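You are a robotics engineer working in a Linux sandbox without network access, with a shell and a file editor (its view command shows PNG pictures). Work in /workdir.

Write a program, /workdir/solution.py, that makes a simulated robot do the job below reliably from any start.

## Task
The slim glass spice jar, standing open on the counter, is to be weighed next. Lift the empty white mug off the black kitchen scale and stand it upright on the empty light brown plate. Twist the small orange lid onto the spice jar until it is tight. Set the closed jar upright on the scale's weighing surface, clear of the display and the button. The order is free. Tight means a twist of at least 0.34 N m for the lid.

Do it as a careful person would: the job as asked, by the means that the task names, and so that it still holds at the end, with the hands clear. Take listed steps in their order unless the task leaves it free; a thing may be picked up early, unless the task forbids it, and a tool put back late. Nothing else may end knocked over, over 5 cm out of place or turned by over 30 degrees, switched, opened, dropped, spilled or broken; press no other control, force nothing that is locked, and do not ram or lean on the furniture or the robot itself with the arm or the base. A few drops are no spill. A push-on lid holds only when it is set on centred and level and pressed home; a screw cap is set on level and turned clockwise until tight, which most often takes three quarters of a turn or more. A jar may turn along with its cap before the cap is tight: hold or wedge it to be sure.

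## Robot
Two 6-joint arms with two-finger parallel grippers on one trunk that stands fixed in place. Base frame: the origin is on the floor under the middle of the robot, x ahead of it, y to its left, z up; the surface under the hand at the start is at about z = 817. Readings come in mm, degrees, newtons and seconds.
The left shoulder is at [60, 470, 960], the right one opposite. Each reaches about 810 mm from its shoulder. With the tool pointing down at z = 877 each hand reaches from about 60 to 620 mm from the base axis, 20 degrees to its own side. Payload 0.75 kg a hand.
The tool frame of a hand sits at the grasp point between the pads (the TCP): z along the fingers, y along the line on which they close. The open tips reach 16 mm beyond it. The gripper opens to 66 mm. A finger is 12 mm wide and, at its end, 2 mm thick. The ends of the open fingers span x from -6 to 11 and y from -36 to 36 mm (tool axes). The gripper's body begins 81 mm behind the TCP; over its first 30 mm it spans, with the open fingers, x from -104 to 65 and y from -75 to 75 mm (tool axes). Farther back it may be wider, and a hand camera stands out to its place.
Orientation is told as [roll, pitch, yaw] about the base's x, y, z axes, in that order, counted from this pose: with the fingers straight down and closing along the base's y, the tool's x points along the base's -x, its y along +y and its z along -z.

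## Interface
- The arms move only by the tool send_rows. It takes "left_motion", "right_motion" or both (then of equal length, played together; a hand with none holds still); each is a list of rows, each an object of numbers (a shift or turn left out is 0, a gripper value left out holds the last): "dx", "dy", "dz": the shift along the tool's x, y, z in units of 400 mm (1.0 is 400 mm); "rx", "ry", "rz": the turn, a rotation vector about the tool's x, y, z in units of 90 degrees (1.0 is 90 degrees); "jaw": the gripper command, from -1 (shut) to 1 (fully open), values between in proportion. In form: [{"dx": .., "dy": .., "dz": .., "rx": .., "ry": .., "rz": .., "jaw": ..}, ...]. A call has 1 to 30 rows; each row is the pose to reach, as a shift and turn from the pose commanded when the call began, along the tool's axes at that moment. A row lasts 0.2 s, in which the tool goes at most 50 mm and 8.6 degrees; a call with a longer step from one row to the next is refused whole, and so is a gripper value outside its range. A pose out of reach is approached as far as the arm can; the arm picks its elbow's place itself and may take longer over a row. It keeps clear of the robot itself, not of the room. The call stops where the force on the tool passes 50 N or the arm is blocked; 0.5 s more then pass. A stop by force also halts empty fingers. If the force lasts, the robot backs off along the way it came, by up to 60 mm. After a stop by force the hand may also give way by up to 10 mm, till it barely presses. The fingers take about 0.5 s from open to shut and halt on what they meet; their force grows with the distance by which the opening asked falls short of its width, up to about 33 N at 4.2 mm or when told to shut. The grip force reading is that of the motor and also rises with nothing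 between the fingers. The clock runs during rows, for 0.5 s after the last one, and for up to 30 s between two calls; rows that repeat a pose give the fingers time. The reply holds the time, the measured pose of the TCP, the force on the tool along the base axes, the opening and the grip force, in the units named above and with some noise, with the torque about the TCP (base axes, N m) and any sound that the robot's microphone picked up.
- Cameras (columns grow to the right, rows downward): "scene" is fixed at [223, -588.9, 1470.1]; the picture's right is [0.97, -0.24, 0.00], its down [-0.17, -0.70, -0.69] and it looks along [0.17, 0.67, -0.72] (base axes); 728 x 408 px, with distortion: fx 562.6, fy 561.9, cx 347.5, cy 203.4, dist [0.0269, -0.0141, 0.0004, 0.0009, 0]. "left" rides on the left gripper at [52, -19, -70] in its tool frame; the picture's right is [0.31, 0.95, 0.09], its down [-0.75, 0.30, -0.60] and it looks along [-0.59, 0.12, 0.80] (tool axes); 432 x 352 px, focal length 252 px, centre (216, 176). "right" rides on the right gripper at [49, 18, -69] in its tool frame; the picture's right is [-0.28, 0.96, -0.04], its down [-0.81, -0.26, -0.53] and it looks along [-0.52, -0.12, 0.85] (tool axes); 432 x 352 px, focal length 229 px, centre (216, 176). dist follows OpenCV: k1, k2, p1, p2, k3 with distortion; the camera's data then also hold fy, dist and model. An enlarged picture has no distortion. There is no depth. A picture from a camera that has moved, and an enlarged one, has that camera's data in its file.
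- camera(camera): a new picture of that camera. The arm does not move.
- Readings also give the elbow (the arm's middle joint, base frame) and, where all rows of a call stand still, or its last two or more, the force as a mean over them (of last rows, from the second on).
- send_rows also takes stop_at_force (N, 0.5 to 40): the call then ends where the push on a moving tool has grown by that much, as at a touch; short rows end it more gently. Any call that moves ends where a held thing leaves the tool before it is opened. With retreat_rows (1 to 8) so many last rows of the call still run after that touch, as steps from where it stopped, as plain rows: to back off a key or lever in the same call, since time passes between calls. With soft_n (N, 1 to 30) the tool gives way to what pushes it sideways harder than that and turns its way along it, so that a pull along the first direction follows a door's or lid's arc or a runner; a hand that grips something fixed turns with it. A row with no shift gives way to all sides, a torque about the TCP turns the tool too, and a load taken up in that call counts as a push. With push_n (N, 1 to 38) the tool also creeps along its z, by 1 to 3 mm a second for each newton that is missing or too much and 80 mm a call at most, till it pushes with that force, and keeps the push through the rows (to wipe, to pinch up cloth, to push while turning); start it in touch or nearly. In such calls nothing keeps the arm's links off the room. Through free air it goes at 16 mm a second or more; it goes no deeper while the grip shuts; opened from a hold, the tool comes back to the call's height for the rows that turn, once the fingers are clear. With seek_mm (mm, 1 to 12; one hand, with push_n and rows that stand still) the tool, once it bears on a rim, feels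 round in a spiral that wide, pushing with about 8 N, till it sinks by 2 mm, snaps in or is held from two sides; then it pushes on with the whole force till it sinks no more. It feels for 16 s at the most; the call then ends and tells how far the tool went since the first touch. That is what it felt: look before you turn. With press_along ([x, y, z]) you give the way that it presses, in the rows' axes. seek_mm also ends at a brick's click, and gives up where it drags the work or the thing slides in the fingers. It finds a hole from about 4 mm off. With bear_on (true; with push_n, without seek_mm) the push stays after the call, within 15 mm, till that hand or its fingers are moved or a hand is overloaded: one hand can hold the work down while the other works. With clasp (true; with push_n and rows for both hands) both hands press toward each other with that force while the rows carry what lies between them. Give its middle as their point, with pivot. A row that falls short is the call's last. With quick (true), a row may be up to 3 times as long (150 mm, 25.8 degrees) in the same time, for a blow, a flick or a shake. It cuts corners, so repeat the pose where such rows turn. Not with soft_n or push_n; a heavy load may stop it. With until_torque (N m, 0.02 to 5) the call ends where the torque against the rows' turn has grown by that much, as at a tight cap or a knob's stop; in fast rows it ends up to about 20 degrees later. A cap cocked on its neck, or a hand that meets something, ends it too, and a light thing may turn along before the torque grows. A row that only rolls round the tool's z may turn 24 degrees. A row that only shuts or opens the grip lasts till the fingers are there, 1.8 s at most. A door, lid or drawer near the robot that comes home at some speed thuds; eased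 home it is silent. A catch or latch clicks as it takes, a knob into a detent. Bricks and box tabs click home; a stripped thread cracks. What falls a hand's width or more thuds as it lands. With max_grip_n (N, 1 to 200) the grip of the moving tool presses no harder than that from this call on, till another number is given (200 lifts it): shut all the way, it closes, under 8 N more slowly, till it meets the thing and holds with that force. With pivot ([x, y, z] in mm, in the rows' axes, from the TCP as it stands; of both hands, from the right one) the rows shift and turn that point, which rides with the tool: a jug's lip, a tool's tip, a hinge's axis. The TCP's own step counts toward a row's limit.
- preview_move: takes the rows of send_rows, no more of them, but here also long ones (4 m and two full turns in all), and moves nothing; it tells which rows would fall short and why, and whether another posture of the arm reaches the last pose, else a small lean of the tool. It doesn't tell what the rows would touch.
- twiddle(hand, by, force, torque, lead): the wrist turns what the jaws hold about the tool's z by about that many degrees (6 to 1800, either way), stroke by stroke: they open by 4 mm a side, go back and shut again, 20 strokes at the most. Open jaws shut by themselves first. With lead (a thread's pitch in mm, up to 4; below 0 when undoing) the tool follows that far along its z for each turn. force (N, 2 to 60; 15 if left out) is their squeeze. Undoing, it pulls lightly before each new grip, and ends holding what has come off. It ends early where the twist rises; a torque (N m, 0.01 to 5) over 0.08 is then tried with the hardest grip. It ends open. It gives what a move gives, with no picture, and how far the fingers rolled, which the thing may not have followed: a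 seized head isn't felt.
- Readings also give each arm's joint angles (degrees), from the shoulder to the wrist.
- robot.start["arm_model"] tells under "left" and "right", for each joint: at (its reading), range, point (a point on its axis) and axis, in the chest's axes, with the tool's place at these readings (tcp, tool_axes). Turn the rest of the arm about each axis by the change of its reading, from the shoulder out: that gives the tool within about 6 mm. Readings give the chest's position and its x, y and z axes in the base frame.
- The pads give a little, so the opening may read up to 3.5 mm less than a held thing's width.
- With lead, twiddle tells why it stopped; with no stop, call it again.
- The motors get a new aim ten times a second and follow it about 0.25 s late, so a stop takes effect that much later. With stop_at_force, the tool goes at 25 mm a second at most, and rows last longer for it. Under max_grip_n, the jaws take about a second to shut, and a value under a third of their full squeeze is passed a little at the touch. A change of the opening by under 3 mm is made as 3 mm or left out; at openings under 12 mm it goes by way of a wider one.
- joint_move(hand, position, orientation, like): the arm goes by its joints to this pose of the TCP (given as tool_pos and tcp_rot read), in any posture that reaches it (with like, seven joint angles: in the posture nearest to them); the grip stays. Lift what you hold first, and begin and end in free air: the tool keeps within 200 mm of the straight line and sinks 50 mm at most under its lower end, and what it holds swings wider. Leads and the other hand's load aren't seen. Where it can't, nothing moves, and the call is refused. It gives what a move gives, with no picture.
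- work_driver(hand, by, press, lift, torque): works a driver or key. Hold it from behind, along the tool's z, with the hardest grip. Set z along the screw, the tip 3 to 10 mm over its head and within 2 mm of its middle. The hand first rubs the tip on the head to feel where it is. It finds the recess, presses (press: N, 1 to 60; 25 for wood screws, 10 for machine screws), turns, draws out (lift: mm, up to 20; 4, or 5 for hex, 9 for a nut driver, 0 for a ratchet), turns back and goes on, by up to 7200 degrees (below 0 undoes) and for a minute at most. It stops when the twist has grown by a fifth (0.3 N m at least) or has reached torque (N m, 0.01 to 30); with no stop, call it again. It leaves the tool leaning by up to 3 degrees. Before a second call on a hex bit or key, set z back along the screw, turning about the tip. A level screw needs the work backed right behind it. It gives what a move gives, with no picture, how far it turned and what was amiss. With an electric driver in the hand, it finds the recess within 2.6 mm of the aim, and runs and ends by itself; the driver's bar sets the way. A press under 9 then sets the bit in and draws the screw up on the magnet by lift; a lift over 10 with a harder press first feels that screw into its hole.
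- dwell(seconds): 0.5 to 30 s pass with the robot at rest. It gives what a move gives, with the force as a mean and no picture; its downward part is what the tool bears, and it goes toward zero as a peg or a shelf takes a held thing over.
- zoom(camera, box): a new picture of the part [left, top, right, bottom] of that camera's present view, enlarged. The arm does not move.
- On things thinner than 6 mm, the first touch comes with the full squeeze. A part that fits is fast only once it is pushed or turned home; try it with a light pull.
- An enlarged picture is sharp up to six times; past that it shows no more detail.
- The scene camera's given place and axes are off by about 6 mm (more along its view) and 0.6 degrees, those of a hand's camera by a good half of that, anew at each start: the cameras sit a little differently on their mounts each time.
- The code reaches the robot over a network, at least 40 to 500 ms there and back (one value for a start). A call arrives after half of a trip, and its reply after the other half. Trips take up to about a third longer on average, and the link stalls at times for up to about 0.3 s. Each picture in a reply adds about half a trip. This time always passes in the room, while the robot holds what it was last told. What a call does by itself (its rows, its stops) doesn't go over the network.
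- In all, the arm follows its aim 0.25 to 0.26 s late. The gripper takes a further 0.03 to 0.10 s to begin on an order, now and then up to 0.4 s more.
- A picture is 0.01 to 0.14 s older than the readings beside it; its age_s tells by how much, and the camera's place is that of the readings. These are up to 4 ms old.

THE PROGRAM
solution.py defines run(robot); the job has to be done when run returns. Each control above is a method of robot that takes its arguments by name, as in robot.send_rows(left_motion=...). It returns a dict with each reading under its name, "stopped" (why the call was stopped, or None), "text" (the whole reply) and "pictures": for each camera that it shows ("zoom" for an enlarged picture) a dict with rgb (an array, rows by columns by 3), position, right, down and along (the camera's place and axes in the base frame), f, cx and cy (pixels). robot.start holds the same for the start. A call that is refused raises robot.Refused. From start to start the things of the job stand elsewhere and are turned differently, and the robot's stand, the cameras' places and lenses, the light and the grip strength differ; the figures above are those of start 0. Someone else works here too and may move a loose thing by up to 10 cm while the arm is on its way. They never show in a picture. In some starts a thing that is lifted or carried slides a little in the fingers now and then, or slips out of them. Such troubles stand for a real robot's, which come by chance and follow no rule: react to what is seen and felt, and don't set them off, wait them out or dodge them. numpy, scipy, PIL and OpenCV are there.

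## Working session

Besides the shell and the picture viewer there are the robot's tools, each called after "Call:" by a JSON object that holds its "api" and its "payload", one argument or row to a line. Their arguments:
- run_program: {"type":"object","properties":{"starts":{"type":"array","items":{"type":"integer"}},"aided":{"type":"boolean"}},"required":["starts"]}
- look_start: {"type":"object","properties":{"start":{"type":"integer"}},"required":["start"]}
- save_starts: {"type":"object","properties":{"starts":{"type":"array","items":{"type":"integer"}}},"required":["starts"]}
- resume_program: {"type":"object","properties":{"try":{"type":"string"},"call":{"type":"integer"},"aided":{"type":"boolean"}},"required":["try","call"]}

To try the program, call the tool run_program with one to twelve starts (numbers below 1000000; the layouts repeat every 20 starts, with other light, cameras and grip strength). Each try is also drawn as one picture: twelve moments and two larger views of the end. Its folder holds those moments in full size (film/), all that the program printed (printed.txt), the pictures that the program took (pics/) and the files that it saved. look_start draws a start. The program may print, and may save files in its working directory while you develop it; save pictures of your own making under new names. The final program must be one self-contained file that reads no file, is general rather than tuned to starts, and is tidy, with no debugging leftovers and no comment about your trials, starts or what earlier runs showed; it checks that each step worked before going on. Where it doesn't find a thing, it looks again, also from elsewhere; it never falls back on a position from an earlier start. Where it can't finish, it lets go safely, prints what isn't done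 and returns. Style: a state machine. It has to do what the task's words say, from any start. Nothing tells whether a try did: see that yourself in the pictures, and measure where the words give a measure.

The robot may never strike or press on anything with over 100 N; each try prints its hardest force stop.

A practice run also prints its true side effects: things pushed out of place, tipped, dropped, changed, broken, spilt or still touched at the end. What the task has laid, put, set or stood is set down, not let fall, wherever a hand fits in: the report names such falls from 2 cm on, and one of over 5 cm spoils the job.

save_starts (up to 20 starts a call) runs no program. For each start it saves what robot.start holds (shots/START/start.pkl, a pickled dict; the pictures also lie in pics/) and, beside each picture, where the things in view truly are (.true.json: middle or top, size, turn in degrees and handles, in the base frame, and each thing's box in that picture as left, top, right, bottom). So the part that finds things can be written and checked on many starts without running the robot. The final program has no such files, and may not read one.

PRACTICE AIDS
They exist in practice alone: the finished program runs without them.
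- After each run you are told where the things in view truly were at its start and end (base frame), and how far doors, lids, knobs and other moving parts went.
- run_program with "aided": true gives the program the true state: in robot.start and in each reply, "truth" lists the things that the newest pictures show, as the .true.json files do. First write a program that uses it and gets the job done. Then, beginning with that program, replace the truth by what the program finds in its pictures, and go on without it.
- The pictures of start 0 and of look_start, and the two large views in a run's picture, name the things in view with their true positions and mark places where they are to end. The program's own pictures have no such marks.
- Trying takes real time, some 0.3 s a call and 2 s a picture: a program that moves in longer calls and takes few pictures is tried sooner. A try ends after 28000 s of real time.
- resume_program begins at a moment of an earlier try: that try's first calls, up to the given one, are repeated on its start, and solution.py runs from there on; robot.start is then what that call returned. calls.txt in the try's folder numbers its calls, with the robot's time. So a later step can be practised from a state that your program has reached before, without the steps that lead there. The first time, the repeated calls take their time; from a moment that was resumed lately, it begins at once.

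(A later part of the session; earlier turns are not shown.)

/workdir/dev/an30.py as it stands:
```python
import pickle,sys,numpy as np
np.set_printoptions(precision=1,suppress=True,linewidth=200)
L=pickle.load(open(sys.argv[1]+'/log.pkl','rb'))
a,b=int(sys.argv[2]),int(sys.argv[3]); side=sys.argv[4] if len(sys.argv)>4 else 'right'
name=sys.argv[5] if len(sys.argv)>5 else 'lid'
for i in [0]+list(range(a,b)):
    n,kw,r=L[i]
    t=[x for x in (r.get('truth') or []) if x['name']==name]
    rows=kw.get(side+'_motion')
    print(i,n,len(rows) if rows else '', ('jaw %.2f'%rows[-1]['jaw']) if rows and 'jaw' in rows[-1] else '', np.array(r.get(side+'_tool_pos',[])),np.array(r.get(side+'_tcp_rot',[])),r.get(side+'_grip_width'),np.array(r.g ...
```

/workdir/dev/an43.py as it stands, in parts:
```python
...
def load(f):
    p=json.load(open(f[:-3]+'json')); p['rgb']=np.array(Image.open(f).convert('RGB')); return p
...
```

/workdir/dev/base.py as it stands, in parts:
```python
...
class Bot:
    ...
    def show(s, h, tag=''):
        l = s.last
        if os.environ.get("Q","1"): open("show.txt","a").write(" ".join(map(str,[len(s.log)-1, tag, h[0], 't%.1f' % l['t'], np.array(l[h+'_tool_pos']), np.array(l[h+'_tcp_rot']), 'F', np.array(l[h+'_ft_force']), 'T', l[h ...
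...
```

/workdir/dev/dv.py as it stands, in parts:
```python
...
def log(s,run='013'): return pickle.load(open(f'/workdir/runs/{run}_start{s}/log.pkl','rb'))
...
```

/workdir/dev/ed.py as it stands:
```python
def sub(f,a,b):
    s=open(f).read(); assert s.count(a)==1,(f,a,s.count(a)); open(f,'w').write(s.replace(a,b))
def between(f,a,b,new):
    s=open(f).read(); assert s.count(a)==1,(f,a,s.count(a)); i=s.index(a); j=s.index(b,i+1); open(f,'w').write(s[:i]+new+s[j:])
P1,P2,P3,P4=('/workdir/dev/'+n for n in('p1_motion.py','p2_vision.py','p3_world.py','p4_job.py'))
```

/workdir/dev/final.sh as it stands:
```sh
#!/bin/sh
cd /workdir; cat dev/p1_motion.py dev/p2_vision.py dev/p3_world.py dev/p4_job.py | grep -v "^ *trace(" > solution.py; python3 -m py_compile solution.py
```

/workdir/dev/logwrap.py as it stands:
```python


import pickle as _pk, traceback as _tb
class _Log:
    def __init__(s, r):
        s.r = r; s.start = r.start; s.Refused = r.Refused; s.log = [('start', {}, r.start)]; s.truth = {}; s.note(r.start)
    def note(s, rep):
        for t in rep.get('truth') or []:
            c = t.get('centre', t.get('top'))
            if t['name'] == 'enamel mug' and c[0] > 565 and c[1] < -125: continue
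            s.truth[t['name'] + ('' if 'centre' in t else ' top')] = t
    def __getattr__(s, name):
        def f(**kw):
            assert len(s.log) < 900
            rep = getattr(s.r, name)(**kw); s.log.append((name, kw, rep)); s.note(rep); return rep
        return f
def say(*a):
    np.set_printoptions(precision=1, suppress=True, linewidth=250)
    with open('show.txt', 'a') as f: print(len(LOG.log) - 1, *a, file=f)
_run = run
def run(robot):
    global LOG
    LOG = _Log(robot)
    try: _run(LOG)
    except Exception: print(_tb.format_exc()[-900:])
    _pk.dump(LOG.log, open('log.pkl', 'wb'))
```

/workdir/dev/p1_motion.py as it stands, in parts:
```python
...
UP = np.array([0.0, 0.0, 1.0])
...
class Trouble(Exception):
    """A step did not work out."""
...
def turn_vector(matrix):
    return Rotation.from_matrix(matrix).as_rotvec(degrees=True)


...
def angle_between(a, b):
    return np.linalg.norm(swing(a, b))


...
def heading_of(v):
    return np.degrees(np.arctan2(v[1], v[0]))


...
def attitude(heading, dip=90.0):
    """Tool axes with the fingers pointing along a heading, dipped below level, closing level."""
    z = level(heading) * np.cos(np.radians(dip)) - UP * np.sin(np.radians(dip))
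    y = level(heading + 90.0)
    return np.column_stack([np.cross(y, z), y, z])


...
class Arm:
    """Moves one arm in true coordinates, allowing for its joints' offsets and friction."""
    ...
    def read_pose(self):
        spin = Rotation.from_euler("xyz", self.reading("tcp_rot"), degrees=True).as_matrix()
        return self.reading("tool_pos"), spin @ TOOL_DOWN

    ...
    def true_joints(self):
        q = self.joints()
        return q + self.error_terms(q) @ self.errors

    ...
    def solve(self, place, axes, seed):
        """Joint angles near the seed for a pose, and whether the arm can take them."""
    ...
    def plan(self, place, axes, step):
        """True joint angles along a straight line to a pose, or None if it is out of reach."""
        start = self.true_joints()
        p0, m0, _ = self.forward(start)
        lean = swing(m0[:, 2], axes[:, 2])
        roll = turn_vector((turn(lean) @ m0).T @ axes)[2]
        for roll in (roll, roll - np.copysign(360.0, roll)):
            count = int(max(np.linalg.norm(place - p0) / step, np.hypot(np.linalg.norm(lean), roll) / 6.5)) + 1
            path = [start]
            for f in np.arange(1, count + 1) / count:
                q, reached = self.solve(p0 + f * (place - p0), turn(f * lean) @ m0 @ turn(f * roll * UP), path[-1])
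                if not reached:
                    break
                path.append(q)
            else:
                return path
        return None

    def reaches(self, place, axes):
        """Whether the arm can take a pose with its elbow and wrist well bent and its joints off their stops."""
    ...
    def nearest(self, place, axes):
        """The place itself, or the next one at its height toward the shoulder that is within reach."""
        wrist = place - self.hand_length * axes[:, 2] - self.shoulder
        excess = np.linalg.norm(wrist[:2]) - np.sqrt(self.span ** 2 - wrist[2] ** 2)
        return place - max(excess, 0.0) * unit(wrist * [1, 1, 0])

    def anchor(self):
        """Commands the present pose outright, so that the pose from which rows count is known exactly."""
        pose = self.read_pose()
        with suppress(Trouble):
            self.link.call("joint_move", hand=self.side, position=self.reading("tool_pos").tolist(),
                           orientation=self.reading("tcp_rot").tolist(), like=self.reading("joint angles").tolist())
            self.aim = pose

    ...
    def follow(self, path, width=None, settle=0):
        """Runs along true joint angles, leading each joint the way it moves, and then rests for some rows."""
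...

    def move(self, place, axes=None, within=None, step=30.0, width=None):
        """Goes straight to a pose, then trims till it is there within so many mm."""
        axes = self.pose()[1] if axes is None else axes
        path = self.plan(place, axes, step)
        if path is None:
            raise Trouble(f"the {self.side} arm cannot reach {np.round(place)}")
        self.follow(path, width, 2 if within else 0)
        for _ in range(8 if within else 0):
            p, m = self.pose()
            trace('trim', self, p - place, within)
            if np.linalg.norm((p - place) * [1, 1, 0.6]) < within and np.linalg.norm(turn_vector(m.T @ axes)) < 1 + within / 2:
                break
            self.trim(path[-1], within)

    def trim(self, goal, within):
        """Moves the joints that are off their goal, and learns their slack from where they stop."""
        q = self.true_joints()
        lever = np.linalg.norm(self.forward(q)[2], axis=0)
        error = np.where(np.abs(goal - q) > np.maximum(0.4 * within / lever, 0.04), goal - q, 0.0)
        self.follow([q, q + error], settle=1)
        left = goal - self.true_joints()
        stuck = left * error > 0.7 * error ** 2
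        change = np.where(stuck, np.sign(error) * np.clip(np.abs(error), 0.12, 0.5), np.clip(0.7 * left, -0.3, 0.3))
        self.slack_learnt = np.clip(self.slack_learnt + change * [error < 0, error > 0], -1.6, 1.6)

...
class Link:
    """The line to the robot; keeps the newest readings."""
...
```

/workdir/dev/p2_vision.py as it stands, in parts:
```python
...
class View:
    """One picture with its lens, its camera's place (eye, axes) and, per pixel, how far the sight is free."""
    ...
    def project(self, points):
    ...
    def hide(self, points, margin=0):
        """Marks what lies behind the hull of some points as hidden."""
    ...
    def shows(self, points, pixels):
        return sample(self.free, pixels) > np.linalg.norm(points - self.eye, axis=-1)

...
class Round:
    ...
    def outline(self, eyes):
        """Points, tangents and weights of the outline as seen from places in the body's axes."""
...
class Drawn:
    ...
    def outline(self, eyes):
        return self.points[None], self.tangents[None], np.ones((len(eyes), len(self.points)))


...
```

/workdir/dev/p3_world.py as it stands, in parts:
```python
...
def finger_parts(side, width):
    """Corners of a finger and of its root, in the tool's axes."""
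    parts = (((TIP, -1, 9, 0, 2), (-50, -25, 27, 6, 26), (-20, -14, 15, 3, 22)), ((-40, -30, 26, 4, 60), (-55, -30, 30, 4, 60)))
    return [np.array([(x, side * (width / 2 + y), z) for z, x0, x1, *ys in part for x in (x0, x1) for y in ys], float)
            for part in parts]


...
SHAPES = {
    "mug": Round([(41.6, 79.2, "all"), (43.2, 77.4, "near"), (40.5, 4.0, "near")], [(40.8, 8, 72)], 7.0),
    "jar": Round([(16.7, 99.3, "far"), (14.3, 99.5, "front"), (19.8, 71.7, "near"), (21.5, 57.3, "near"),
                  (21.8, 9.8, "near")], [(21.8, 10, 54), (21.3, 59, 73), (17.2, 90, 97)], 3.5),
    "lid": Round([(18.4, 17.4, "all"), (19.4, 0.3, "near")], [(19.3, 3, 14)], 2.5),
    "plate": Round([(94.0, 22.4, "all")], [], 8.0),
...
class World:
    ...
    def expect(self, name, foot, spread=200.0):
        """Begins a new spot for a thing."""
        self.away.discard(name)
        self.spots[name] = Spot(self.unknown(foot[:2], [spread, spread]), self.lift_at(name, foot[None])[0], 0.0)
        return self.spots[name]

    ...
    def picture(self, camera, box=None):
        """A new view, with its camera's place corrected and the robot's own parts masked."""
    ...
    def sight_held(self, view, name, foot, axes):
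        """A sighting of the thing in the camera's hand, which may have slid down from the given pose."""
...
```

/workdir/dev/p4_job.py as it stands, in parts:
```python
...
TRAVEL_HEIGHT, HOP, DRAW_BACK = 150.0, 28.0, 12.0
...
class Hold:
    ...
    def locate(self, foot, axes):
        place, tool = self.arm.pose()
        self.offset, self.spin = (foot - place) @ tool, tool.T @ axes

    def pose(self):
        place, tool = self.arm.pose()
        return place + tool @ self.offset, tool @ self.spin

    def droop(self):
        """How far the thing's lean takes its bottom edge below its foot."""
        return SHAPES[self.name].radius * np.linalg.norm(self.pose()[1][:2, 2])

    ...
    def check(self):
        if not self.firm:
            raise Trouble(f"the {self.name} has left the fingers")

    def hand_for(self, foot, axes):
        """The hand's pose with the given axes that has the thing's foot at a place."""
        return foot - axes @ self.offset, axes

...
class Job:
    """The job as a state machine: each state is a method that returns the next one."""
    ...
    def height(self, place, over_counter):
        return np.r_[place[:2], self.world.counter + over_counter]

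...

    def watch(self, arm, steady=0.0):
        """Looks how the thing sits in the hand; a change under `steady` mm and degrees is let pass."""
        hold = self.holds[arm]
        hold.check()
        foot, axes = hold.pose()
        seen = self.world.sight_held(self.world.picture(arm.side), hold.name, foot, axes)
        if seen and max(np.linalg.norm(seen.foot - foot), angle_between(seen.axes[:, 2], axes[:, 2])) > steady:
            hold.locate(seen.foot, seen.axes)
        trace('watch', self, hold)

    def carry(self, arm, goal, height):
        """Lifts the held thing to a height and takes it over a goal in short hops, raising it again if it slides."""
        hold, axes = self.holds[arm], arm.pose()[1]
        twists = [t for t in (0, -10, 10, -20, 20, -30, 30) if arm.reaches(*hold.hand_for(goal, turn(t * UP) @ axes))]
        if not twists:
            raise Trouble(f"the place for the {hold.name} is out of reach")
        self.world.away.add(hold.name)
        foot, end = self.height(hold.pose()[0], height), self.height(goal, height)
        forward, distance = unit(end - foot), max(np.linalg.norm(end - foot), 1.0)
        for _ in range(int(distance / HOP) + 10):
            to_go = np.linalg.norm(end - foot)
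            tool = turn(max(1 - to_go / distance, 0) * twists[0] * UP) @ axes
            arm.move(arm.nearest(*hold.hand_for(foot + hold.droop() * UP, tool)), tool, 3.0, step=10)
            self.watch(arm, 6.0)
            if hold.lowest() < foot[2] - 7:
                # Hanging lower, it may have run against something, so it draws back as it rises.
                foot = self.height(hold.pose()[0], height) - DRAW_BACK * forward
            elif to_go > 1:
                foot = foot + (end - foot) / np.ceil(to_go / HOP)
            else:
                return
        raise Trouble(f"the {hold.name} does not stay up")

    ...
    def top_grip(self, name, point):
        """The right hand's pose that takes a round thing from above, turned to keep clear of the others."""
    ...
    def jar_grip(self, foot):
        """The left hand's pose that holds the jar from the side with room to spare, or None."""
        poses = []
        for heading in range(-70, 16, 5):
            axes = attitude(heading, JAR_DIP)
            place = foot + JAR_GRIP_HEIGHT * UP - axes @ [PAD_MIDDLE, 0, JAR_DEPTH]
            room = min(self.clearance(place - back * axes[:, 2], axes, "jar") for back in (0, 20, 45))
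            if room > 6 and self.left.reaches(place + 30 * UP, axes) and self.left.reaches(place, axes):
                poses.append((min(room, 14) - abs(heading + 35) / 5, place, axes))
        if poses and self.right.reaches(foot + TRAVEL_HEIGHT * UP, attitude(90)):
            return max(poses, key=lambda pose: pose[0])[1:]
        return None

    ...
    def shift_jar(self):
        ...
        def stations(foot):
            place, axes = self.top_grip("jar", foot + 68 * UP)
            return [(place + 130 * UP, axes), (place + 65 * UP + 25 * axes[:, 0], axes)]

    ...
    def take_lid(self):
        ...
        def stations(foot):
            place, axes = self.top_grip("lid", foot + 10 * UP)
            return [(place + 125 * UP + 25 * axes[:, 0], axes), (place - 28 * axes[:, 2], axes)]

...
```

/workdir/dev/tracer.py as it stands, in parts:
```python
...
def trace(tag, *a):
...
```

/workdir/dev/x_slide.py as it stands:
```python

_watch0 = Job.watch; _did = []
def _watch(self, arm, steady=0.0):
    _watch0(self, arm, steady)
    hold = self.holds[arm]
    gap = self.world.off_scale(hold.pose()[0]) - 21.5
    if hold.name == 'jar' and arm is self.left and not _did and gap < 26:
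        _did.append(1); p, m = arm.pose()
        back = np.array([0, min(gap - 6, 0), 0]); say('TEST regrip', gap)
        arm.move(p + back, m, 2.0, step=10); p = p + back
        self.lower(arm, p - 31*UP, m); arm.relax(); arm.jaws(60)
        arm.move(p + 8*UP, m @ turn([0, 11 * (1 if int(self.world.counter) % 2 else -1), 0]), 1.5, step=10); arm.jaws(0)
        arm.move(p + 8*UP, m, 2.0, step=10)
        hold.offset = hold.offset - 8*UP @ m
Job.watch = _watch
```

View /workdir/tmp/v.png

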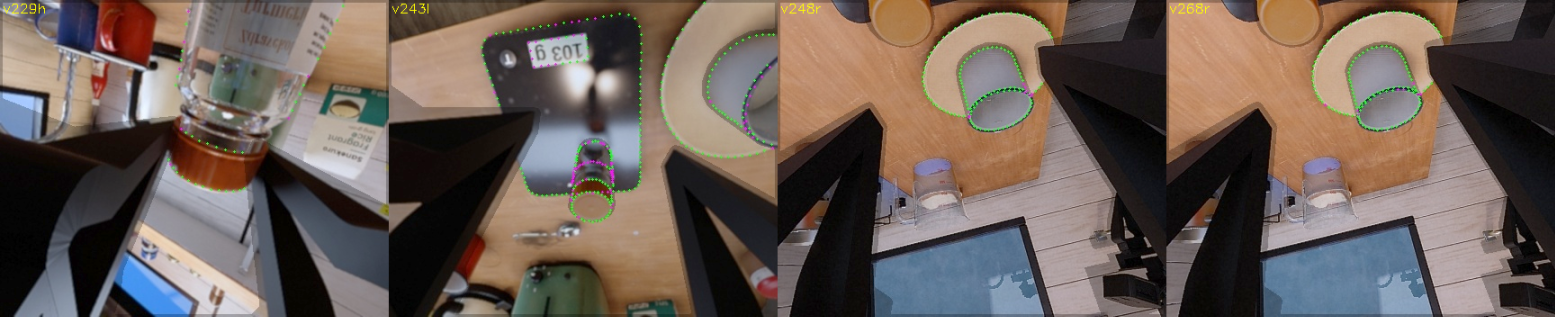

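```bash
cd /workdir/dev; export OMP_NUM_THREADS=1; cp p1_motion.py /workdir/tmp/p1_before_029.py; cat > e9.py <<'E'
from ed import *
between(P1,'    def move(self, place','    def trim(self','''    def move(self, place, axes, within=None, step=30.0, width=None):
        """Goes straight to a pose; with `within`, it comes to rest there within so many mm."""
        self.follow(self.plan(place, axes, step), width, 2 if within else 0)
        if within:
            self.home_in(place, axes, within)

    def home_in(self, place, axes, within):
        """Trims the joints till the hand is within so many mm of a pose."""
        for _ in range(8):
            p, m = self.pose()
            trace('trim', self, p - place, within)
            off, askew = np.linalg.norm((p - place) * [1, 1, 0.6]), np.linalg.norm(turn_vector(m.T @ axes))
            if off < within and askew < 1 + within / 2:
                break
            self.trim(self.solve(place, axes, self.true_joints())[0], within)

''')
sub(P1,'''"""True joint angles along a straight line to a pose, or None if it is out of reach."""''','''"""True joint angles along a straight line to a pose."""''')
sub(P1,'''                return path
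        return None
''','''                return path
        raise Trouble(f"the {self.side} arm cannot reach {np.round(place)}")
''')
between(P4,'    def watch(self','    def carry(self','''    def watch(self, arm, steady=0.0):
        """Looks how the thing sits in the hand, and tells whether that has changed by over `steady` mm or degrees."""
        hold = self.holds[arm]
        hold.check()
        foot, axes = hold.pose()
        seen = self.world.sight_held(self.world.picture(arm.side), hold.name, foot, axes)
        slid = seen and max(np.linalg.norm(seen.foot - foot), angle_between(seen.axes[:, 2], axes[:, 2])) > steady
        if slid:
            hold.locate(seen.foot, seen.axes)
        trace('watch', self, hold)
        return slid

''')
sub(P4,'''            arm.move(arm.nearest(*hold.hand_for(foot + hold.droop() * UP, tool)), tool, 3.0, step=10)
            self.watch(arm, 6.0)
''','''            place = arm.nearest(*hold.hand_for(foot + hold.droop() * UP, tool))
            arm.move(place, tool, HOP, step=10)
            if not self.watch(arm, 6.0):
                arm.home_in(place, tool, 3.0)
''')
sub(P4,'''        if poses and self.right.reaches(foot + TRAVEL_HEIGHT * UP, attitude(90)):''','''        if poses and (self.tight or self.right.reaches(foot + TRAVEL_HEIGHT * UP, attitude(90))):''')
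E
python3 e9.py; grep -n "\.plan(\|\.move(" p4_job.py p3_world.py p1_motion.py | cut -c1-150 | grep -v "axes\|tool\|now)" 
cat > an46.py <<'E'
from dv import *
class R:
    start=log(76,'028')[0][2]
    class Refused(Exception): pass
J=Job(R()); w=J.world; w.values[w.height]=820; w.expect('scale',np.array([430.,2000,820]))
arm=J.right; pic=R.start['pictures']['right']
def shown(name,foot,place,axes):
    place=arm.nearest(place,axes); v=View(pic); o,s=w.brackets['right']; v.eye,v.axes=place+axes@o,axes@s
    for part in finger_parts(1,66)+finger_parts(-1,66): v.hide(place+part@axes.T,3)
    p,t,ww=(a[0] for a in SHAPES[name].outline((v.eye-foot)[None])); p=p+foot
    return (v.shows(p,v.project(p))*ww).sum()/ww.sum()
V={'lid':[lambda p,a:p+125*UP+25*a[:,0], lambda p,a:p+125*UP+25*a[:,0]-70*a[:,2]*[1,1,0], lambda p,a:p-28*a[:,2]],
   'jar':[lambda p,a:p+130*UP, lambda p,a:p-130*a[:,2], lambda p,a:p-130*a[:,2]+15*a[:,0], lambda p,a:p+65*UP+25*a[:,0], lambda p,a:p-65*a[:,2]+25*a[:,0]]}
for name,h in(('lid',10),('jar',68)):
    print(name)
    for y in(-300,-200,-100,-30,30):
        o=[]
        for x in(300,380,460,520,580,630):
            foot=np.array([x,y,820.])
            try: p,a=J.top_grip(name,foot+h*UP)
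            except Trouble: o.append('--'); continue
            o.append('d%d h%d '%(round(np.degrees(np.arcsin(-a[2,2]))),round(heading_of(a[:,1])-90)%360)+''.join('%d'%min(9,10*shown(name,foot,f(p,a),a)) for f in V[name]))
        print(y,*['%-15s'%s for s in o])
E
python3 an46.py
```

```text
p4_job.py:378:        arm.move(*hold.hand_for(neck + 5 * low + 9 * UP, tilted), 1.3)Traceback (most recent call last):
  File "/workdir/dev/an46.py", line 5, in <module>
    J=Job(R()); w=J.world; w.values[w.height]=820; w.expect('scale',np.array([430.,2000,820]))
      ^^^
NameError: name 'Job' is not defined
```

```bash
cd /workdir/dev; export OMP_NUM_THREADS=1; sed -i "1a exec(open('/workdir/dev/p4_job.py').read())" an46.py; python3 an46.py
```

```text
lid
-300 d90 h160 999    d90 h160 999    d90 h160 999    d90 h160 999    d90 h160 999    d82 h80 999    
-200 d90 h160 999    d90 h160 999    d90 h160 999    d90 h160 999    d90 h160 999    d74 h60 799    
-100 d90 h160 999    d90 h160 999    d90 h160 999    d82 h110 999    d74 h50 599     d58 h60 069    
-30 d90 h160 999    d90 h160 999    d82 h110 999    d74 h60 599     d58 h70 069     d50 h50 039    
30 d90 h160 999    d82 h120 999    d74 h60 599     d58 h70 069     d50 h50 039     --             
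jar
-300 d90 h160 66999  d90 h160 66999  d90 h160 66999  d90 h160 66999  d90 h160 44599  d82 h40 99999  
-200 d90 h160 66999  d90 h160 66999  d90 h160 66999  d90 h160 66999  d82 h80 89999   d66 h70 36879  
-100 d90 h160 66999  d90 h160 66999  d90 h160 55999  d82 h80 99999   d66 h70 36879   d58 h50 16769  
-30 d90 h160 66999  d90 h160 66999  d82 h80 99999   d66 h80 36879   d58 h60 16769   --             
30 d90 h160 88999  d82 h90 99999   d66 h80 26879   d58 h60 16769   --              --             
```

```bash
cd /workdir/dev; export OMP_NUM_THREADS=1; cat > e10.py <<'E'
from ed import *
sub(P4,'''            return [(place + 130 * UP, axes), (place + 65 * UP + 25 * axes[:, 0], axes)]''','''            return [(place + axes @ [15, 0, -130], axes), (place + axes @ [25, 0, -65], axes)]''')
sub(P4,'''            return [(place + 125 * UP + 25 * axes[:, 0], axes), (place - 28 * axes[:, 2], axes)]''','''            return [(self.height(place + axes @ [25, 0, -100], 146), axes), (place - 28 * axes[:, 2], axes)]''')
E
python3 e10.py; sed -i 's/lambda p,a:p+125\*UP+25\*a\[:,0\]-70\*a\[:,2\]\*\[1,1,0\]/lambda p,a:J.height(p+a@[25,0,-100],146)/' an46.py; python3 an46.py | head -6
sed -i 's/arm.move(p + 8\*UP/arm.move(p + 4*UP/g; s/- 8\*UP @ m/- 4*UP @ m/; s/    _watch0(self, arm, steady)/    r = _watch0(self, arm, steady)/; s/^Job.watch = _watch/    return r\nJob.watch = _watch/' x_slide.py; cat x_slide.py
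cd ..; cat dev/p1_motion.py dev/p2_vision.py dev/p3_world.py dev/p4_job.py dev/tracer.py dev/x_slide.py dev/logwrap.py > solution.py; python3 -m py_compile solution.py
```

```text
lid
-300 d90 h160 999    d90 h160 999    d90 h160 999    d90 h160 999    d90 h160 999    d82 h80 999    
-200 d90 h160 999    d90 h160 999    d90 h160 999    d90 h160 999    d90 h160 999    d74 h60 799    
-100 d90 h160 999    d90 h160 999    d90 h160 999    d82 h110 999    d74 h50 599     d58 h60 079    
-30 d90 h160 999    d90 h160 999    d82 h110 999    d74 h60 599     d58 h70 079     d50 h50 039    
30 d90 h160 999    d82 h120 999    d74 h60 599     d58 h70 079     d50 h50 039     --             

_watch0 = Job.watch; _did = []
def _watch(self, arm, steady=0.0):
    r = _watch0(self, arm, steady)
    hold = self.holds[arm]
    gap = self.world.off_scale(hold.pose()[0]) - 21.5
    if hold.name == 'jar' and arm is self.left and not _did and gap < 26:
        _did.append(1); p, m = arm.pose()
        back = np.array([0, min(gap - 6, 0), 0]); say('TEST regrip', gap)
        arm.move(p + back, m, 2.0, step=10); p = p + back
        self.lower(arm, p - 31*UP, m); arm.relax(); arm.jaws(60)
        arm.move(p + 4*UP, m @ turn([0, 11 * (1 if int(self.world.counter) % 2 else -1), 0]), 1.5, step=10); arm.jaws(0)
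        arm.move(p + 4*UP, m, 2.0, step=10)
        hold.offset = hold.offset - 4*UP @ m
    return r
Job.watch = _watch
```

Call:
{"api": "run_program", "payload": {
  "starts": [76,73,112],
  "aided": true
}}

```text
start 76: the program ran to its end; ended at 400 s after 273 calls; force stops 0; side effects: none; picture: runs/029_start76/film.png
truly, at the start (base frame, mm): enamel mug middle [448.0, -2.0, 878.0], turned 85.0 degrees; plate top [422.0, 193.0, 829.0], turned -76.0 degrees; spice jar middle [347.0, -152.0, 870.0], turned 86.0 degrees; kitchen scale pan top [447.0, -17.0, 838.0], turned -95.0 degrees; kitchen scale tare button middle [338.0, -63.0, 839.0], slid to -0.0 (shut 0.0, open 2.0); kitchen scale middle [429.0, -16.0, 829.0], turned -95.0 degrees; plate middle [422.0, 193.0, 832.0], turned -76.0 degrees; lid middle [499.0, -267.0, 829.0], turned 64.0 degrees; enamel mug middle [607.0, -289.0, 860.0], turned 146.0 degrees; teaspoon middle [622.0, -124.0, 827.0], turned 93.0 degrees
truly, at the end (base frame, mm): enamel mug middle [418.0, 206.0, 869.0], turned 88.0 degrees; plate top [422.0, 193.0, 829.0], turned -76.0 degrees; spice jar middle [455.0, -10.0, 888.0], turned 98.0 degrees; kitchen scale pan top [447.0, -11.0, 838.0], turned -97.0 degrees; plate middle [422.0, 193.0, 832.0], turned -76.0 degrees; kitchen scale tare button middle [337.0, -54.0, 839.0], slid to -0.0 (shut 0.0, open 2.0); lid middle [455.0, -10.0, 933.0], turned 173.0 degrees; enamel mug middle [603.0, -414.0, 860.0], turned -144.0 degrees; enamel mug middle [607.0, -289.0, 860.0], turned 146.0 degrees; dish brush middle [310.0, -737.0, 840.0], turned 89.0 degrees; kitchen scale middle [429.0, -9.0, 829.0], turned -97.0 degrees
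truly, parts that move: kitchen scale tare button slides from 0 (shut) to 2 (open) mm: -0 at the start, -0 to -0 on the way, -0 at the end; toaster browning dial turns from 0 (shut) to 250 (open) degrees: 100 at the start, 100 to 100 on the way, 100 at the end; toaster cancel button slides from 0 (shut) to 2 (open) mm: -0 at the start, -0 to -0 on the way, -0 at the end; toaster lever slides from 0 (shut) to 76 (open) mm: -0 at the start, -0 to -0 on the way, -0 at the end; kettle switch turns from 0 (shut) to 14 (open) degrees: 0 at the start, 0 to 0 on the way, 0 at the end; utensil drawer slides from 0 (shut) to 380 (open) mm: 0 at the start, 0 to 0 on the way, 0 at the end; timer dial turns from 0 (shut) to 355 (open) degrees: 0 at the start, 0 to 0 on the way, 0 at the end
place_jar: the left arm was stopped: stopped in row 6 (left hand): the held thing left the tool; the commanded pose is now the measured one
The job is done.

start 73: the program ran to its end; ended at 407 s after 263 calls; force stops 0; side effects: none; picture: runs/029_start73/film.png
truly, at the start (base frame, mm): enamel mug middle [466.0, 47.0, 888.0], turned 75.0 degrees; plate top [500.0, 259.0, 839.0], turned 79.0 degrees; spice jar middle [364.0, -116.0, 880.0], turned -159.0 degrees; lid middle [452.0, -133.0, 839.0], turned 92.0 degrees; kitchen scale tare button middle [347.0, 7.0, 849.0], slid to -0.0 (shut 0.0, open 2.0); kitchen scale middle [445.0, 37.0, 839.0], turned -105.0 degrees; plate middle [500.0, 259.0, 842.0], turned 79.0 degrees; enamel mug middle [629.0, -224.0, 870.0], turned 149.0 degrees; teaspoon middle [613.0, -76.0, 837.0], turned 108.0 degrees; enamel mug middle [631.0, -349.0, 870.0], turned -141.0 degrees
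truly, at the end (base frame, mm): enamel mug middle [508.0, 263.0, 879.0], turned 77.0 degrees; plate top [500.0, 259.0, 839.0], turned 79.0 degrees; spice jar middle [464.0, 31.0, 898.0], turned -173.0 degrees; kitchen scale pan top [462.0, 34.0, 848.0], turned -106.0 degrees; plate middle [500.0, 259.0, 842.0], turned 79.0 degrees; dish brush middle [353.0, -654.0, 850.0], turned 102.0 degrees; lid middle [464.0, 31.0, 942.0], turned -136.0 degrees; kitchen scale tare button middle [347.0, 9.0, 849.0], slid to -0.0 (shut 0.0, open 2.0); kitchen scale middle [445.0, 39.0, 839.0], turned -106.0 degrees; enamel mug middle [631.0, -349.0, 870.0], turned -141.0 degrees; enamel mug middle [629.0, -224.0, 870.0], turned 149.0 degrees
truly, parts that move: kitchen scale tare button slides from 0 (shut) to 2 (open) mm: -0 at the start, -0 to -0 on the way, -0 at the end; toaster browning dial turns from 0 (shut) to 250 (open) degrees: 100 at the start, 100 to 100 on the way, 100 at the end; toaster cancel button slides from 0 (shut) to 2 (open) mm: -0 at the start, -0 to -0 on the way, -0 at the end; toaster lever slides from 0 (shut) to 76 (open) mm: -0 at the start, -0 to -0 on the way, -0 at the end; utensil drawer slides from 0 (shut) to 380 (open) mm: 0 at the start, 0 to 0 on the way, 0 at the end; kettle switch turns from 0 (shut) to 14 (open) degrees: 0 at the start, 0 to 0 on the way, 0 at the end; timer dial turns from 0 (shut) to 355 (open) degrees: 0 at the start, 0 to 0 on the way, 0 at the end; right hob knob turns from 0 (shut) to 175 (open) degrees: 0 at the start, 0 to 0 on the way, 0 at the end
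The job is done.

start 112: the program ran to its end; ended at 352 s after 252 calls; force stops 0; side effects: none; picture: runs/029_start112/film.png
truly, at the start (base frame, mm): enamel mug middle [419.0, 74.0, 874.0], turned 98.0 degrees; plate top [359.0, 333.0, 825.0], turned -132.0 degrees; spice jar middle [405.0, -68.0, 866.0], turned -30.0 degrees; kitchen scale tare button middle [326.0, -10.0, 836.0], slid to -0.0 (shut 0.0, open 2.0); kitchen scale middle [404.0, 56.0, 825.0], turned -82.0 degrees; lid middle [520.0, -89.0, 825.0], turned 152.0 degrees; plate middle [359.0, 333.0, 828.0], turned -132.0 degrees; teaspoon middle [583.0, -1.0, 824.0], turned 106.0 degrees; enamel mug middle [635.0, -145.0, 856.0], turned 157.0 degrees; enamel mug middle [655.0, -269.0, 856.0], turned -133.0 degrees; toaster browning dial middle [706.0, -6.0, 854.0], turned to 100.0 degrees (shut 0.0, open 250.0); toaster cancel button middle [702.0, 54.0, 854.0], slid to -0.0 (shut 0.0, open 2.0); utensil drawer middle [532.0, -88.0, 633.0], slid to 0.0 (shut 0.0, open 380.0)
truly, at the end (base frame, mm): enamel mug middle [357.0, 345.0, 865.0], turned 100.0 degrees; spice jar middle [422.0, 59.0, 884.0], turned -31.0 degrees; kitchen scale pan top [421.0, 63.0, 834.0], turned -83.0 degrees; plate middle [359.0, 333.0, 828.0], turned -132.0 degrees; lid middle [422.0, 59.0, 929.0], turned -5.0 degrees; dish brush middle [410.0, -619.0, 836.0], turned 91.0 degrees; kitchen scale middle [403.0, 61.0, 825.0], turned -83.0 degrees; kitchen scale tare button middle [325.0, -4.0, 836.0], slid to -0.0 (shut 0.0, open 2.0); measuring jug middle [553.0, 569.0, 889.0], turned -18.0 degrees
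truly, parts that move: kitchen scale tare button slides from 0 (shut) to 2 (open) mm: -0 at the start, -0 to -0 on the way, -0 at the end; toaster browning dial turns from 0 (shut) to 250 (open) degrees: 100 at the start, 100 to 100 on the way, 100 at the end; toaster cancel button slides from 0 (shut) to 2 (open) mm: -0 at the start, -0 to -0 on the way, -0 at the end; utensil drawer slides from 0 (shut) to 380 (open) mm: 0 at the start, 0 to 0 on the way, 0 at the end; kettle switch turns from 0 (shut) to 14 (open) degrees: 0 at the start, 0 to 0 on the way, 0 at the end; toaster lever slides from 0 (shut) to 76 (open) mm: -0 at the start, -0 to -0 on the way, -0 at the end; timer dial turns from 0 (shut) to 355 (open) degrees: 0 at the start, 0 to 0 on the way, 0 at the end; middle galley drawer slides from 0 (shut) to 380 (open) mm: 0 at the start, 0 to 0 on the way, 0 at the end
The job is done.
```

```bash
cd /workdir; sh dev/final.sh; for s in 76 73 112; do echo "--- $s"; sed -n '/TEST/,/== place_jar/p' runs/029_start$s/show.txt | cut -c1-120; done; sed -n '/== take_mug/,/== place_mug/p' runs/029_start112/show.txt | cut -c1-120
```

```text
--- 76
212 TEST regrip 5.357105207459156
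222   lower -16.0250234823377 18.8/5 10.6/5 4.2/4 0.9/4 -5.7/4 -13.2/4 -15.4/5 -16.3/6 -16.0/7
227   grip left 37.8 32.9
238   watch jar q75 sh55 w 37.8 low 2 tilt 11 true 0 10 [ 4. -5.]
240   watch jar q69 sh54 w 37.8 low 48 tilt 11 true 46 11 [ 5. -3.]
243   watch jar q75 sh56 w 37.8 low 39 tilt 10 true 36 10 [ 5. -3.]
246   watch jar q72 sh55 w 37.8 low 38 tilt 10 true 36 9 [ 5. -3.]
249   watch jar q72 sh54 w 37.8 low 38 tilt 10 true 36 9 [ 6. -4.]
252   watch jar q73 sh54 w 37.8 low 38 tilt 10 true 36 9 [ 5. -4.]
255   watch jar q70 sh55 w 37.8 low 38 tilt 10 true 36 9 [ 5. -3.]
257   look scene mug72 scale68 plate86
264   lower 0.9245771225267845 10.6/4 1.8/7 0.9/5 1.0/8 0.9/9
270   look left mug63 scale58 jar56 plate72
270 end turned 276 w 65.7 65.7 Rz 216.3 lid-jar [ 0.  0. 86.] tilt 0 0 rel 285 jyaw 98 jz 18
270 == place_jar t394 m[-2.2  3.7 -2.7] j[-2.1  2.9 -2.2]
--- 73
195 TEST regrip 15.156230971019937
204   lower -2.4805236955602368 22.7/3 11.4/5 5.9/4 3.3/4 -0.8/4 -2.2/6 -2.1/7 -2.5/7
209   grip left 37.4 32.7
228   watch jar q78 sh52 w 37.4 low -2 tilt 8 true -2 8 [-3.  6.]
230   watch jar q78 sh53 w 37.4 low 30 tilt 9 true 30 8 [-4.  7.]
232   watch jar q78 sh53 w 37.4 low 25 tilt 9 true 25 8 [-4.  9.]
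236   watch jar q77 sh53 w 37.4 low 22 tilt 10 true 21 8 [-5.  8.]
239   watch jar q83 sh52 w 37.4 low 22 tilt 9 true 22 8 [-4.  9.]
242   watch jar q79 sh53 w 37.4 low 21 tilt 10 true 20 9 [-4.  9.]
245   watch jar q76 sh54 w 37.4 low 23 tilt 9 true 22 8 [-5.  9.]
248   look scene mug63 scale52 plate73
253   lower -1.613897494955836 -0.8/5 -1.5/10 -1.6/10
260   look left mug61 scale68 jar67 plate73
260 end turned 292 w 66.0 66.0 Rz 220.7 lid-jar [ 0.  0. 85.] tilt 0 0 rel 323 jyaw -173 jz 18
260 == place_jar t401 m[ 0.1  5.4 -2.2] j[ 3.4  3.7 -1.7]
--- 112
200 TEST regrip 17.492762157098184
208   lower -0.1132788512031766 17.4/2 12.9/4 8.5/3 4.5/4 -0.1/5 -0.1/6 -0.1/9
217   grip left 38.0 33.5
222   watch jar q70 sh50 w 38.0 low -0 tilt 11 true 0 11 [-9.  2.]
224   watch jar q75 sh50 w 38.0 low 25 tilt 11 true 25 11 [-9.  3.]
227   watch jar q77 sh51 w 38.0 low 30 tilt 11 true 30 11 [-10.   4.]
229   watch jar q74 sh50 w 38.0 low 30 tilt 11 true 30 11 [-10.   4.]
231   watch jar q77 sh50 w 38.0 low 30 tilt 11 true 30 11 [-9.  3.]
233   watch jar q76 sh50 w 38.0 low 31 tilt 11 true 31 11 [-10.   3.]
235   watch jar q74 sh54 w 38.0 low 31 tilt 11 true 31 11 [-10.   3.]
236   look scene scale58
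242   lower -1.472803097050928 8.4/5 3.1/4 -1.5/6 -1.6/7 -1.5/10
249   look left scale65 jar68
249 end turned 280 w 65.9 66.1 Rz 221.3 lid-jar [ 0.  0. 86.] tilt 0 0 rel 334 jyaw -31 jz 18
249 == place_jar t347 m[-3.2  5.6 -2. ] j[-0.3  4.3 -1.5]
28 == take_mug t51 m[-0.5  4.5 -0.5] j[-0.2  3.4 -0.5] l[-0.5  4.7 -0.5]
30   watch mug q94 sh31 w 3.2 low 33 tilt 0 true 33 1 [-0.  5.]
34   watch mug q89 sh31 w 3.2 low 38 tilt 0 true 39 0 [-0.  4.]
36   watch mug q85 sh33 w 3.2 low 38 tilt 0 true 39 0 [-0.  4.]
38   watch mug q86 sh33 w 3.2 low 38 tilt 0 true 39 0 [-1.  5.]
40   watch mug q86 sh31 w 3.2 low 38 tilt 0 true 39 0 [-1.  4.]
42   watch mug q85 sh34 w 3.2 low 38 tilt 0 true 39 0 [-1.  4.]
44   watch mug q86 sh34 w 3.2 low 39 tilt 0 true 39 0 [-1.  5.]
46   watch mug q86 sh34 w 3.2 low 39 tilt 0 true 39 0 [-1.  4.]
48   watch mug q87 sh33 w 3.2 low 39 tilt 0 true 39 0 [-1.  3.]
50   watch mug q89 sh33 w 3.2 low 40 tilt 0 true 40 0 [-1.  4.]
52   watch mug q88 sh33 w 3.2 low 40 tilt 0 true 40 0 [-1.  4.]
54   watch mug q89 sh32 w 3.2 low 39 tilt 0 true 40 0 [-1.  4.]
55   look scene scale63 plate80
63   lower -0.40008611827840923 21.5/6 13.2/5 9.1/7 4.9/6 0.8/3 -0.1/14 -0.4/23 -0.4/13
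70   look left mug76 plate69
70 == place_mug t98 m[-3.3  4.1 -1.2] j[ 0.1  3.6 -0.7] l[-0.2  4.9 -0.7]
```

```bash
cd /workdir; export OMP_NUM_THREADS=1; sed -n '/ tight turned/,/TEST/p' runs/029_start76/show.txt | cut -c1-130; cat > dev/an47.py <<'E'
import glob,re,numpy as np
np.set_printoptions(precision=1,suppress=True,linewidth=200)
o=[]
for d in sorted(glob.glob('/workdir/runs/02[2457]_start*')):
    S=open(d+'/show.txt').read().split('\n')
    w=[int(l.split()[0]) for l in S if 'watch jar' in l]; t=[int(l.split()[0]) for l in S if ' tight turned' in l]
    if not t: continue
    w=[x for x in w if x>t[0]]
    z=[float(l.split()[5]) for l in open(d+'/trim.txt') if l.split()[1]=='l' and w[0]<int(l.split()[0])<w[-1]]
    o.append('%s:%.0f'%(d[16:17]+'_'+d.split('start')[1],min(z)))
print(*o)
E
python3 dev/an47.py; awk '$2=="l" && $1>190 && $1<250' runs/029_start73/trim.txt | awk 'NR%4==1' | cut -c1-120
```

```text
168 tight turned 276 w 42.0 37.8 Rz 106.1 7 1 13 14 17 21 13 22 22 23 21 34 63 83 lid-jar [ 0.  0. 86.] tilt 0 0 rel 286 jyaw 86 j
175   look scene mug71 scale76 jar75 plate86
177   watch jar q74 sh57 w 37.5 low 3 tilt 2 true 3 1 [-4.  2.]
185 == recover t278 m[-1.8  3.6 -2.9] j[-4.8  2.1 -2.4]
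188   look scene mug71 scale79 jar72 plate84
190   look left scale67 jar45
196   look left scale56 jar49
199   look left jar50
203   grip left 41.1 33.1
203 == hold_jar t308 m[-1.8  3.5 -2.7] j[-1.6  1.6 -2.2]
204   look scene mug72 scale79 jar76 plate86
206   watch jar q61 sh79 w 41.1 low 50 tilt 2 true 50 2 [-1. -0.]
209   watch jar q64 sh76 w 40.8 low 49 tilt 2 true 47 2 [-1.  0.]
212   watch jar q64 sh76 w 40.8 low 48 tilt 2 true 47 2 [-1. -0.]
212 TEST regrip 5.357105207459156
2_52:-1 2_62:1 2_63:-0 2_64:3 2_66:-1 2_67:0 4_71:-1 4_73:0 4_75:-2 4_76:0 4_77:-3 4_79:2 4_80:-1 4_81:0 4_83:1 4_85:1 4_98:-2 5_70:-1 5_74:-0 5_82:1 5_84:-2 5_86:-3 5_87:-5 5_88:-2 5_89:-2 7_110:-2 7_47:-1 7_73:0 7_76:-2
191 l 3.0 0.0 -0.2 0.5 0.0 0.0 -0.11 0.5 -0.09 0.0 0.03 0.25 -0.25 -0.3 0.12 0.0
196 l 2.0 0.1 0.2 2.3 0.0 0.0 -0.11 0.5 -0.09 0.0 0.03 0.25 -0.25 -0.3 0.12 0.0
211 l 2.0 -0.1 0.2 3.6 0.0 0.0 -0.11 0.29 -0.09 0.0 0.03 0.64 -0.26 -0.3 0.12 0.0
215 l 2.0 0.7 -0.8 3.4 0.0 0.0 -0.11 0.29 -0.45 0.0 0.03 1.12 0.05 0.49 0.12 0.0
219 l 3.0 0.0 -1.9 10.1 0.0 0.0 -0.11 0.28 -0.98 0.0 0.03 1.6 0.77 1.19 0.12 0.0
223 l 3.0 1.0 -0.5 9.7 0.0 0.0 -0.11 0.28 -0.98 0.0 0.03 1.6 0.86 1.09 0.12 0.17
229 l 28.0 -0.9 2.0 -0.5 0.0 0.0 -0.11 0.28 -0.98 0.0 0.03 1.6 0.86 1.09 0.12 0.17
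233 l 3.0 0.0 1.8 -15.6 0.0 0.0 -0.26 0.28 -0.98 0.0 0.03 1.3 0.86 1.09 0.06 0.17
237 l 3.0 -0.5 -0.3 1.3 -0.06 0.22 -0.42 -0.02 -0.98 0.0 0.03 1.3 0.86 1.09 0.06 0.17
241 l 28.0 -3.9 3.2 -9.3 -0.06 0.22 -0.37 -0.02 -0.98 0.0 0.03 1.3 0.86 1.09 0.04 0.17
245 l 3.0 -4.3 3.5 -7.9 -0.06 0.22 -0.21 -0.02 -0.98 0.0 0.03 1.3 0.86 1.09 -0.01 0.17
```

```bash
cd /workdir; export OMP_NUM_THREADS=1; python3 dev/an30.py runs/029_start76 176 186 left "spice jar" | cut -c1-150; awk '$2=="l" && $1>174 && $1<213' runs/029_start76/trim.txt | cut -c1-120; python3 - <<'E'
import pickle
L=pickle.load(open('/workdir/runs/029_start76/log.pkl','rb'))
print(L[178][2]['text'][:700]); print(L[1][0],L[1][2]['t'],L[0][2]['left_tool_pos'],L[1][2]['left_tool_pos'],L[0][2]['right_tool_pos'],L[2][2]['right_tool_pos'])
E
cat dev/an31.py
```

```text
0 start   [ 285.7   52.4 1085. ] [0.7 0.4 0. ] 66.0 [ 1.4 -1.8  1.3] [([347.0, -152.0, 870.0], 0)]
176 send_rows 6  [ 351.2 -136.7  907.2] [ -7.1 -69.7 -26.2] 37.5 [ 1.2  1.3 -9.7] [([347.0, -151.0, 873.0], 1)]
177 camera   [] [] None [] [([347.0, -151.0, 873.0], 1)]
178 send_rows 6  [ 344.5 -145.7  942.3] [ -7.9 -70.1 -25.8] 0.0 [ 0.3 -2.5 -0.7] [([343.0, -161.0, 871.0], 1)]
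179 send_rows   [ 344.5 -145.7  942.3] [ -7.9 -70.1 -25.8] 0.0 [ 1.2 -1.6 -0.7] [([342.0, -160.0, 870.0], 0)]
180 send_rows   [ 344.5 -145.7  942.3] [ -7.9 -70.1 -25.8] 0.0 [ 1.  -2.3 -0.1] [([342.0, -160.0, 870.0], 0)]
181 send_rows   [ 344.5 -145.7  942.3] [ -7.9 -70.1 -25.8] 0.0 [ 1.6 -1.2  0.3] [([342.0, -160.0, 870.0], 0)]
182 send_rows 1  [ 344.6 -145.8  948.5] [ -9.  -70.6 -24.8] 0.0 [  4.3 -15.9  -5.9] [([342.0, -160.0, 870.0], 0)]
183 send_rows 1 jaw -0.33 [ 344.6 -146.2  949.7] [ -9.8 -70.8 -24. ] 21.9 [  3.7 -14.4  -6. ] [([342.0, -160.0, 870.0], 0)]
184 send_rows 5  [ 297.5 -112.6  983.7] [-11.2 -71.7 -22.8] 21.9 [  4.4 -18.9  -5.6] [([342.0, -160.0, 870.0], 0)]
185 send_rows 1 jaw 1.00 [ 296.6 -111.2  983.5] [-10.5 -71.5 -23.1] 66.0 [  3.2 -16.2  -4.8] [([342.0, -160.0, 870.0], 0)]
176 l 28.0 0.4 0.3 2.8 0.0 -0.27 -0.26 0.0 0.0 0.0 0.0 0.0 0.0 0.0 0.0 0.0
191 l 3.0 0.8 -2.7 16.4 0.0 -0.27 -0.26 0.0 0.0 0.0 0.0 0.0 0.0 0.0 0.0 0.0
192 l 3.0 0.1 -1.9 15.1 0.0 -0.27 -0.26 0.0 0.0 0.0 0.0 0.5 0.13 0.22 0.0 0.0
193 l 3.0 0.2 -1.1 10.2 0.0 -0.27 -0.26 0.0 0.0 0.0 0.0 0.8 0.21 0.22 0.0 0.0
194 l 3.0 0.3 -0.9 8.0 0.0 -0.27 -0.26 0.0 0.0 0.0 0.0 1.3 0.21 0.22 0.0 0.0
195 l 3.0 -0.5 1.4 -0.4 0.0 -0.27 -0.26 0.0 0.0 0.0 0.0 1.31 0.21 0.52 0.0 0.0
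197 l 3.0 1.3 -2.0 4.7 0.0 -0.27 -0.26 0.0 0.0 0.0 0.0 1.31 0.21 0.52 0.0 0.0
198 l 3.0 2.5 0.1 2.0 0.0 -0.27 -0.26 0.0 0.0 0.0 0.0 1.31 0.38 0.52 0.0 0.0
200 l 1.2 2.0 -0.1 4.1 0.0 -0.27 -0.26 0.0 0.0 0.0 0.0 1.31 0.38 0.52 0.0 0.0
201 l 1.2 0.4 -0.1 2.0 0.0 -0.27 -0.26 -0.26 -0.16 0.0 -0.02 1.37 0.52 0.52 0.0 0.0
202 l 1.2 0.4 0.7 0.4 0.0 -0.27 -0.26 -0.43 -0.38 0.0 -0.02 1.49 0.51 0.52 0.0 0.5
205 l 28.0 0.4 -2.3 19.6 0.0 -0.27 -0.26 -0.43 -0.38 0.0 -0.02 1.49 0.51 0.52 0.0 0.5
206 l 3.0 0.4 -2.3 19.6 0.0 -0.27 -0.26 -0.43 -0.38 0.0 -0.02 1.49 0.51 0.52 0.0 0.5
207 l 3.0 -1.3 1.9 -3.1 0.0 -0.27 -0.26 -0.13 -0.38 0.0 -0.02 1.6 0.21 0.52 0.0 0.5
208 l 28.0 -0.5 -1.4 17.8 0.0 -0.27 -0.26 -0.13 -0.38 0.0 -0.02 1.6 0.21 0.52 0.0 0.5
209 l 3.0 -0.5 -1.4 17.8 0.0 -0.27 -0.26 -0.13 -0.38 0.0 -0.02 1.6 0.21 0.52 0.0 0.5
210 l 3.0 -0.1 -1.3 0.5 0.0 -0.27 -0.19 -0.13 -0.38 0.0 -0.02 1.56 0.21 0.52 0.0 0.5
211 l 28.0 -1.0 -1.4 17.5 0.0 -0.27 -0.19 -0.13 -0.38 0.0 -0.02 1.56 0.21 0.52 0.0 0.5
t: 269.7
left_tool_pos: [344.5, -145.7, 942.3]
left_tcp_rot: [-7.9, -70.1, -25.8]
left_ft_force: [0.3, -2.5, -0.7]
left_mean force: [0.03, -1.03, -8.15]
left_torque: [-0.01, -0.01, -0.14]
left_grip_width: 0.0
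left_grasp_force: 25.5
left_joint angles: [75.8, 44.4, 0.0, 69.9, -88.2, 38.8, 107.3]
left_elbow: [121.9, 224.9, 1132.9]
right_tool_pos: [258.7, -338.5, 1040.8]
right_tcp_rot: [1.4, -0.5, 29.8]
right_ft_force: [-1.9, -0.7, -1.7]
right_mean force: [11.17, 8.11, 3.66]
right_torque: [0.14, -0.14, 0.01]
right_grip_width: 65.7
right_grasp_force: 0.0
right_joint angles: [32.4, -23.1, 0.0, 116.7, 1.4, 85.9, 2.4]
right_elbow: [7.0, -504.2, 1259.1]
left joints allow a turn about the tool's z of:
joint_move 1.1 [285.7, 52.4, 1085.0] [286.0, 51.7, 1082.5] [299.4, -189.9, 1137.3] [299.4, -189.9, 1137.1]
import pickle,sys,glob,re
for d in sorted(glob.glob('runs/%s_start*'%sys.argv[1])):
    try: L=pickle.load(open(d+'/log.pkl','rb'))
    except Exception: continue
    for i,(n,kw,r) in enumerate(L):
        ks=[k for k in r if 'sound' in k or 'hear' in k]
        if any(r[k] for k in ks) or r.get('stopped'): print(d,i,n,[r[k] for k in ks],r.get('stopped'))
```

```bash
cd /workdir; sed -n 177,179p runs/029_start76/calls.txt; python3 - <<'E'
import pickle
L=pickle.load(open('/workdir/runs/029_start76/log.pkl','rb'))
s={k:v for k,v in L[0][2].items() if k not in('pictures','truth','text')}
src=open('/workdir/dev/p1_motion.py').read()+'''
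def trace(*a): pass
S=%r
def run(robot):
    np.set_printoptions(precision=1, suppress=True)
    link=Link(robot); link.reading=S; a=Arm(link,'left'); link.reading=robot.start; a.aim=a.read_pose()
    p,m=a.pose(); p=p-60*m[:,2]+40*UP
    def test(tag):
        o=[]
        for d in (0,-30,0,-30):
            a.move(p+d*UP,m,99,step=15); o.append(a.pose()[0]-p-d*UP)
        print(tag,*o)
    test('after stop')
    q=a.pose()[0]; a.anchor(); print('anchor moved',a.pose()[0]-q)
    test('after anchor')
'''%(s,)
open('/workdir/solution.py','w').write(src)
E
```

```text
177 267.0 s camera
178 269.7 s send_rows
179 270.8 s send_rows
```

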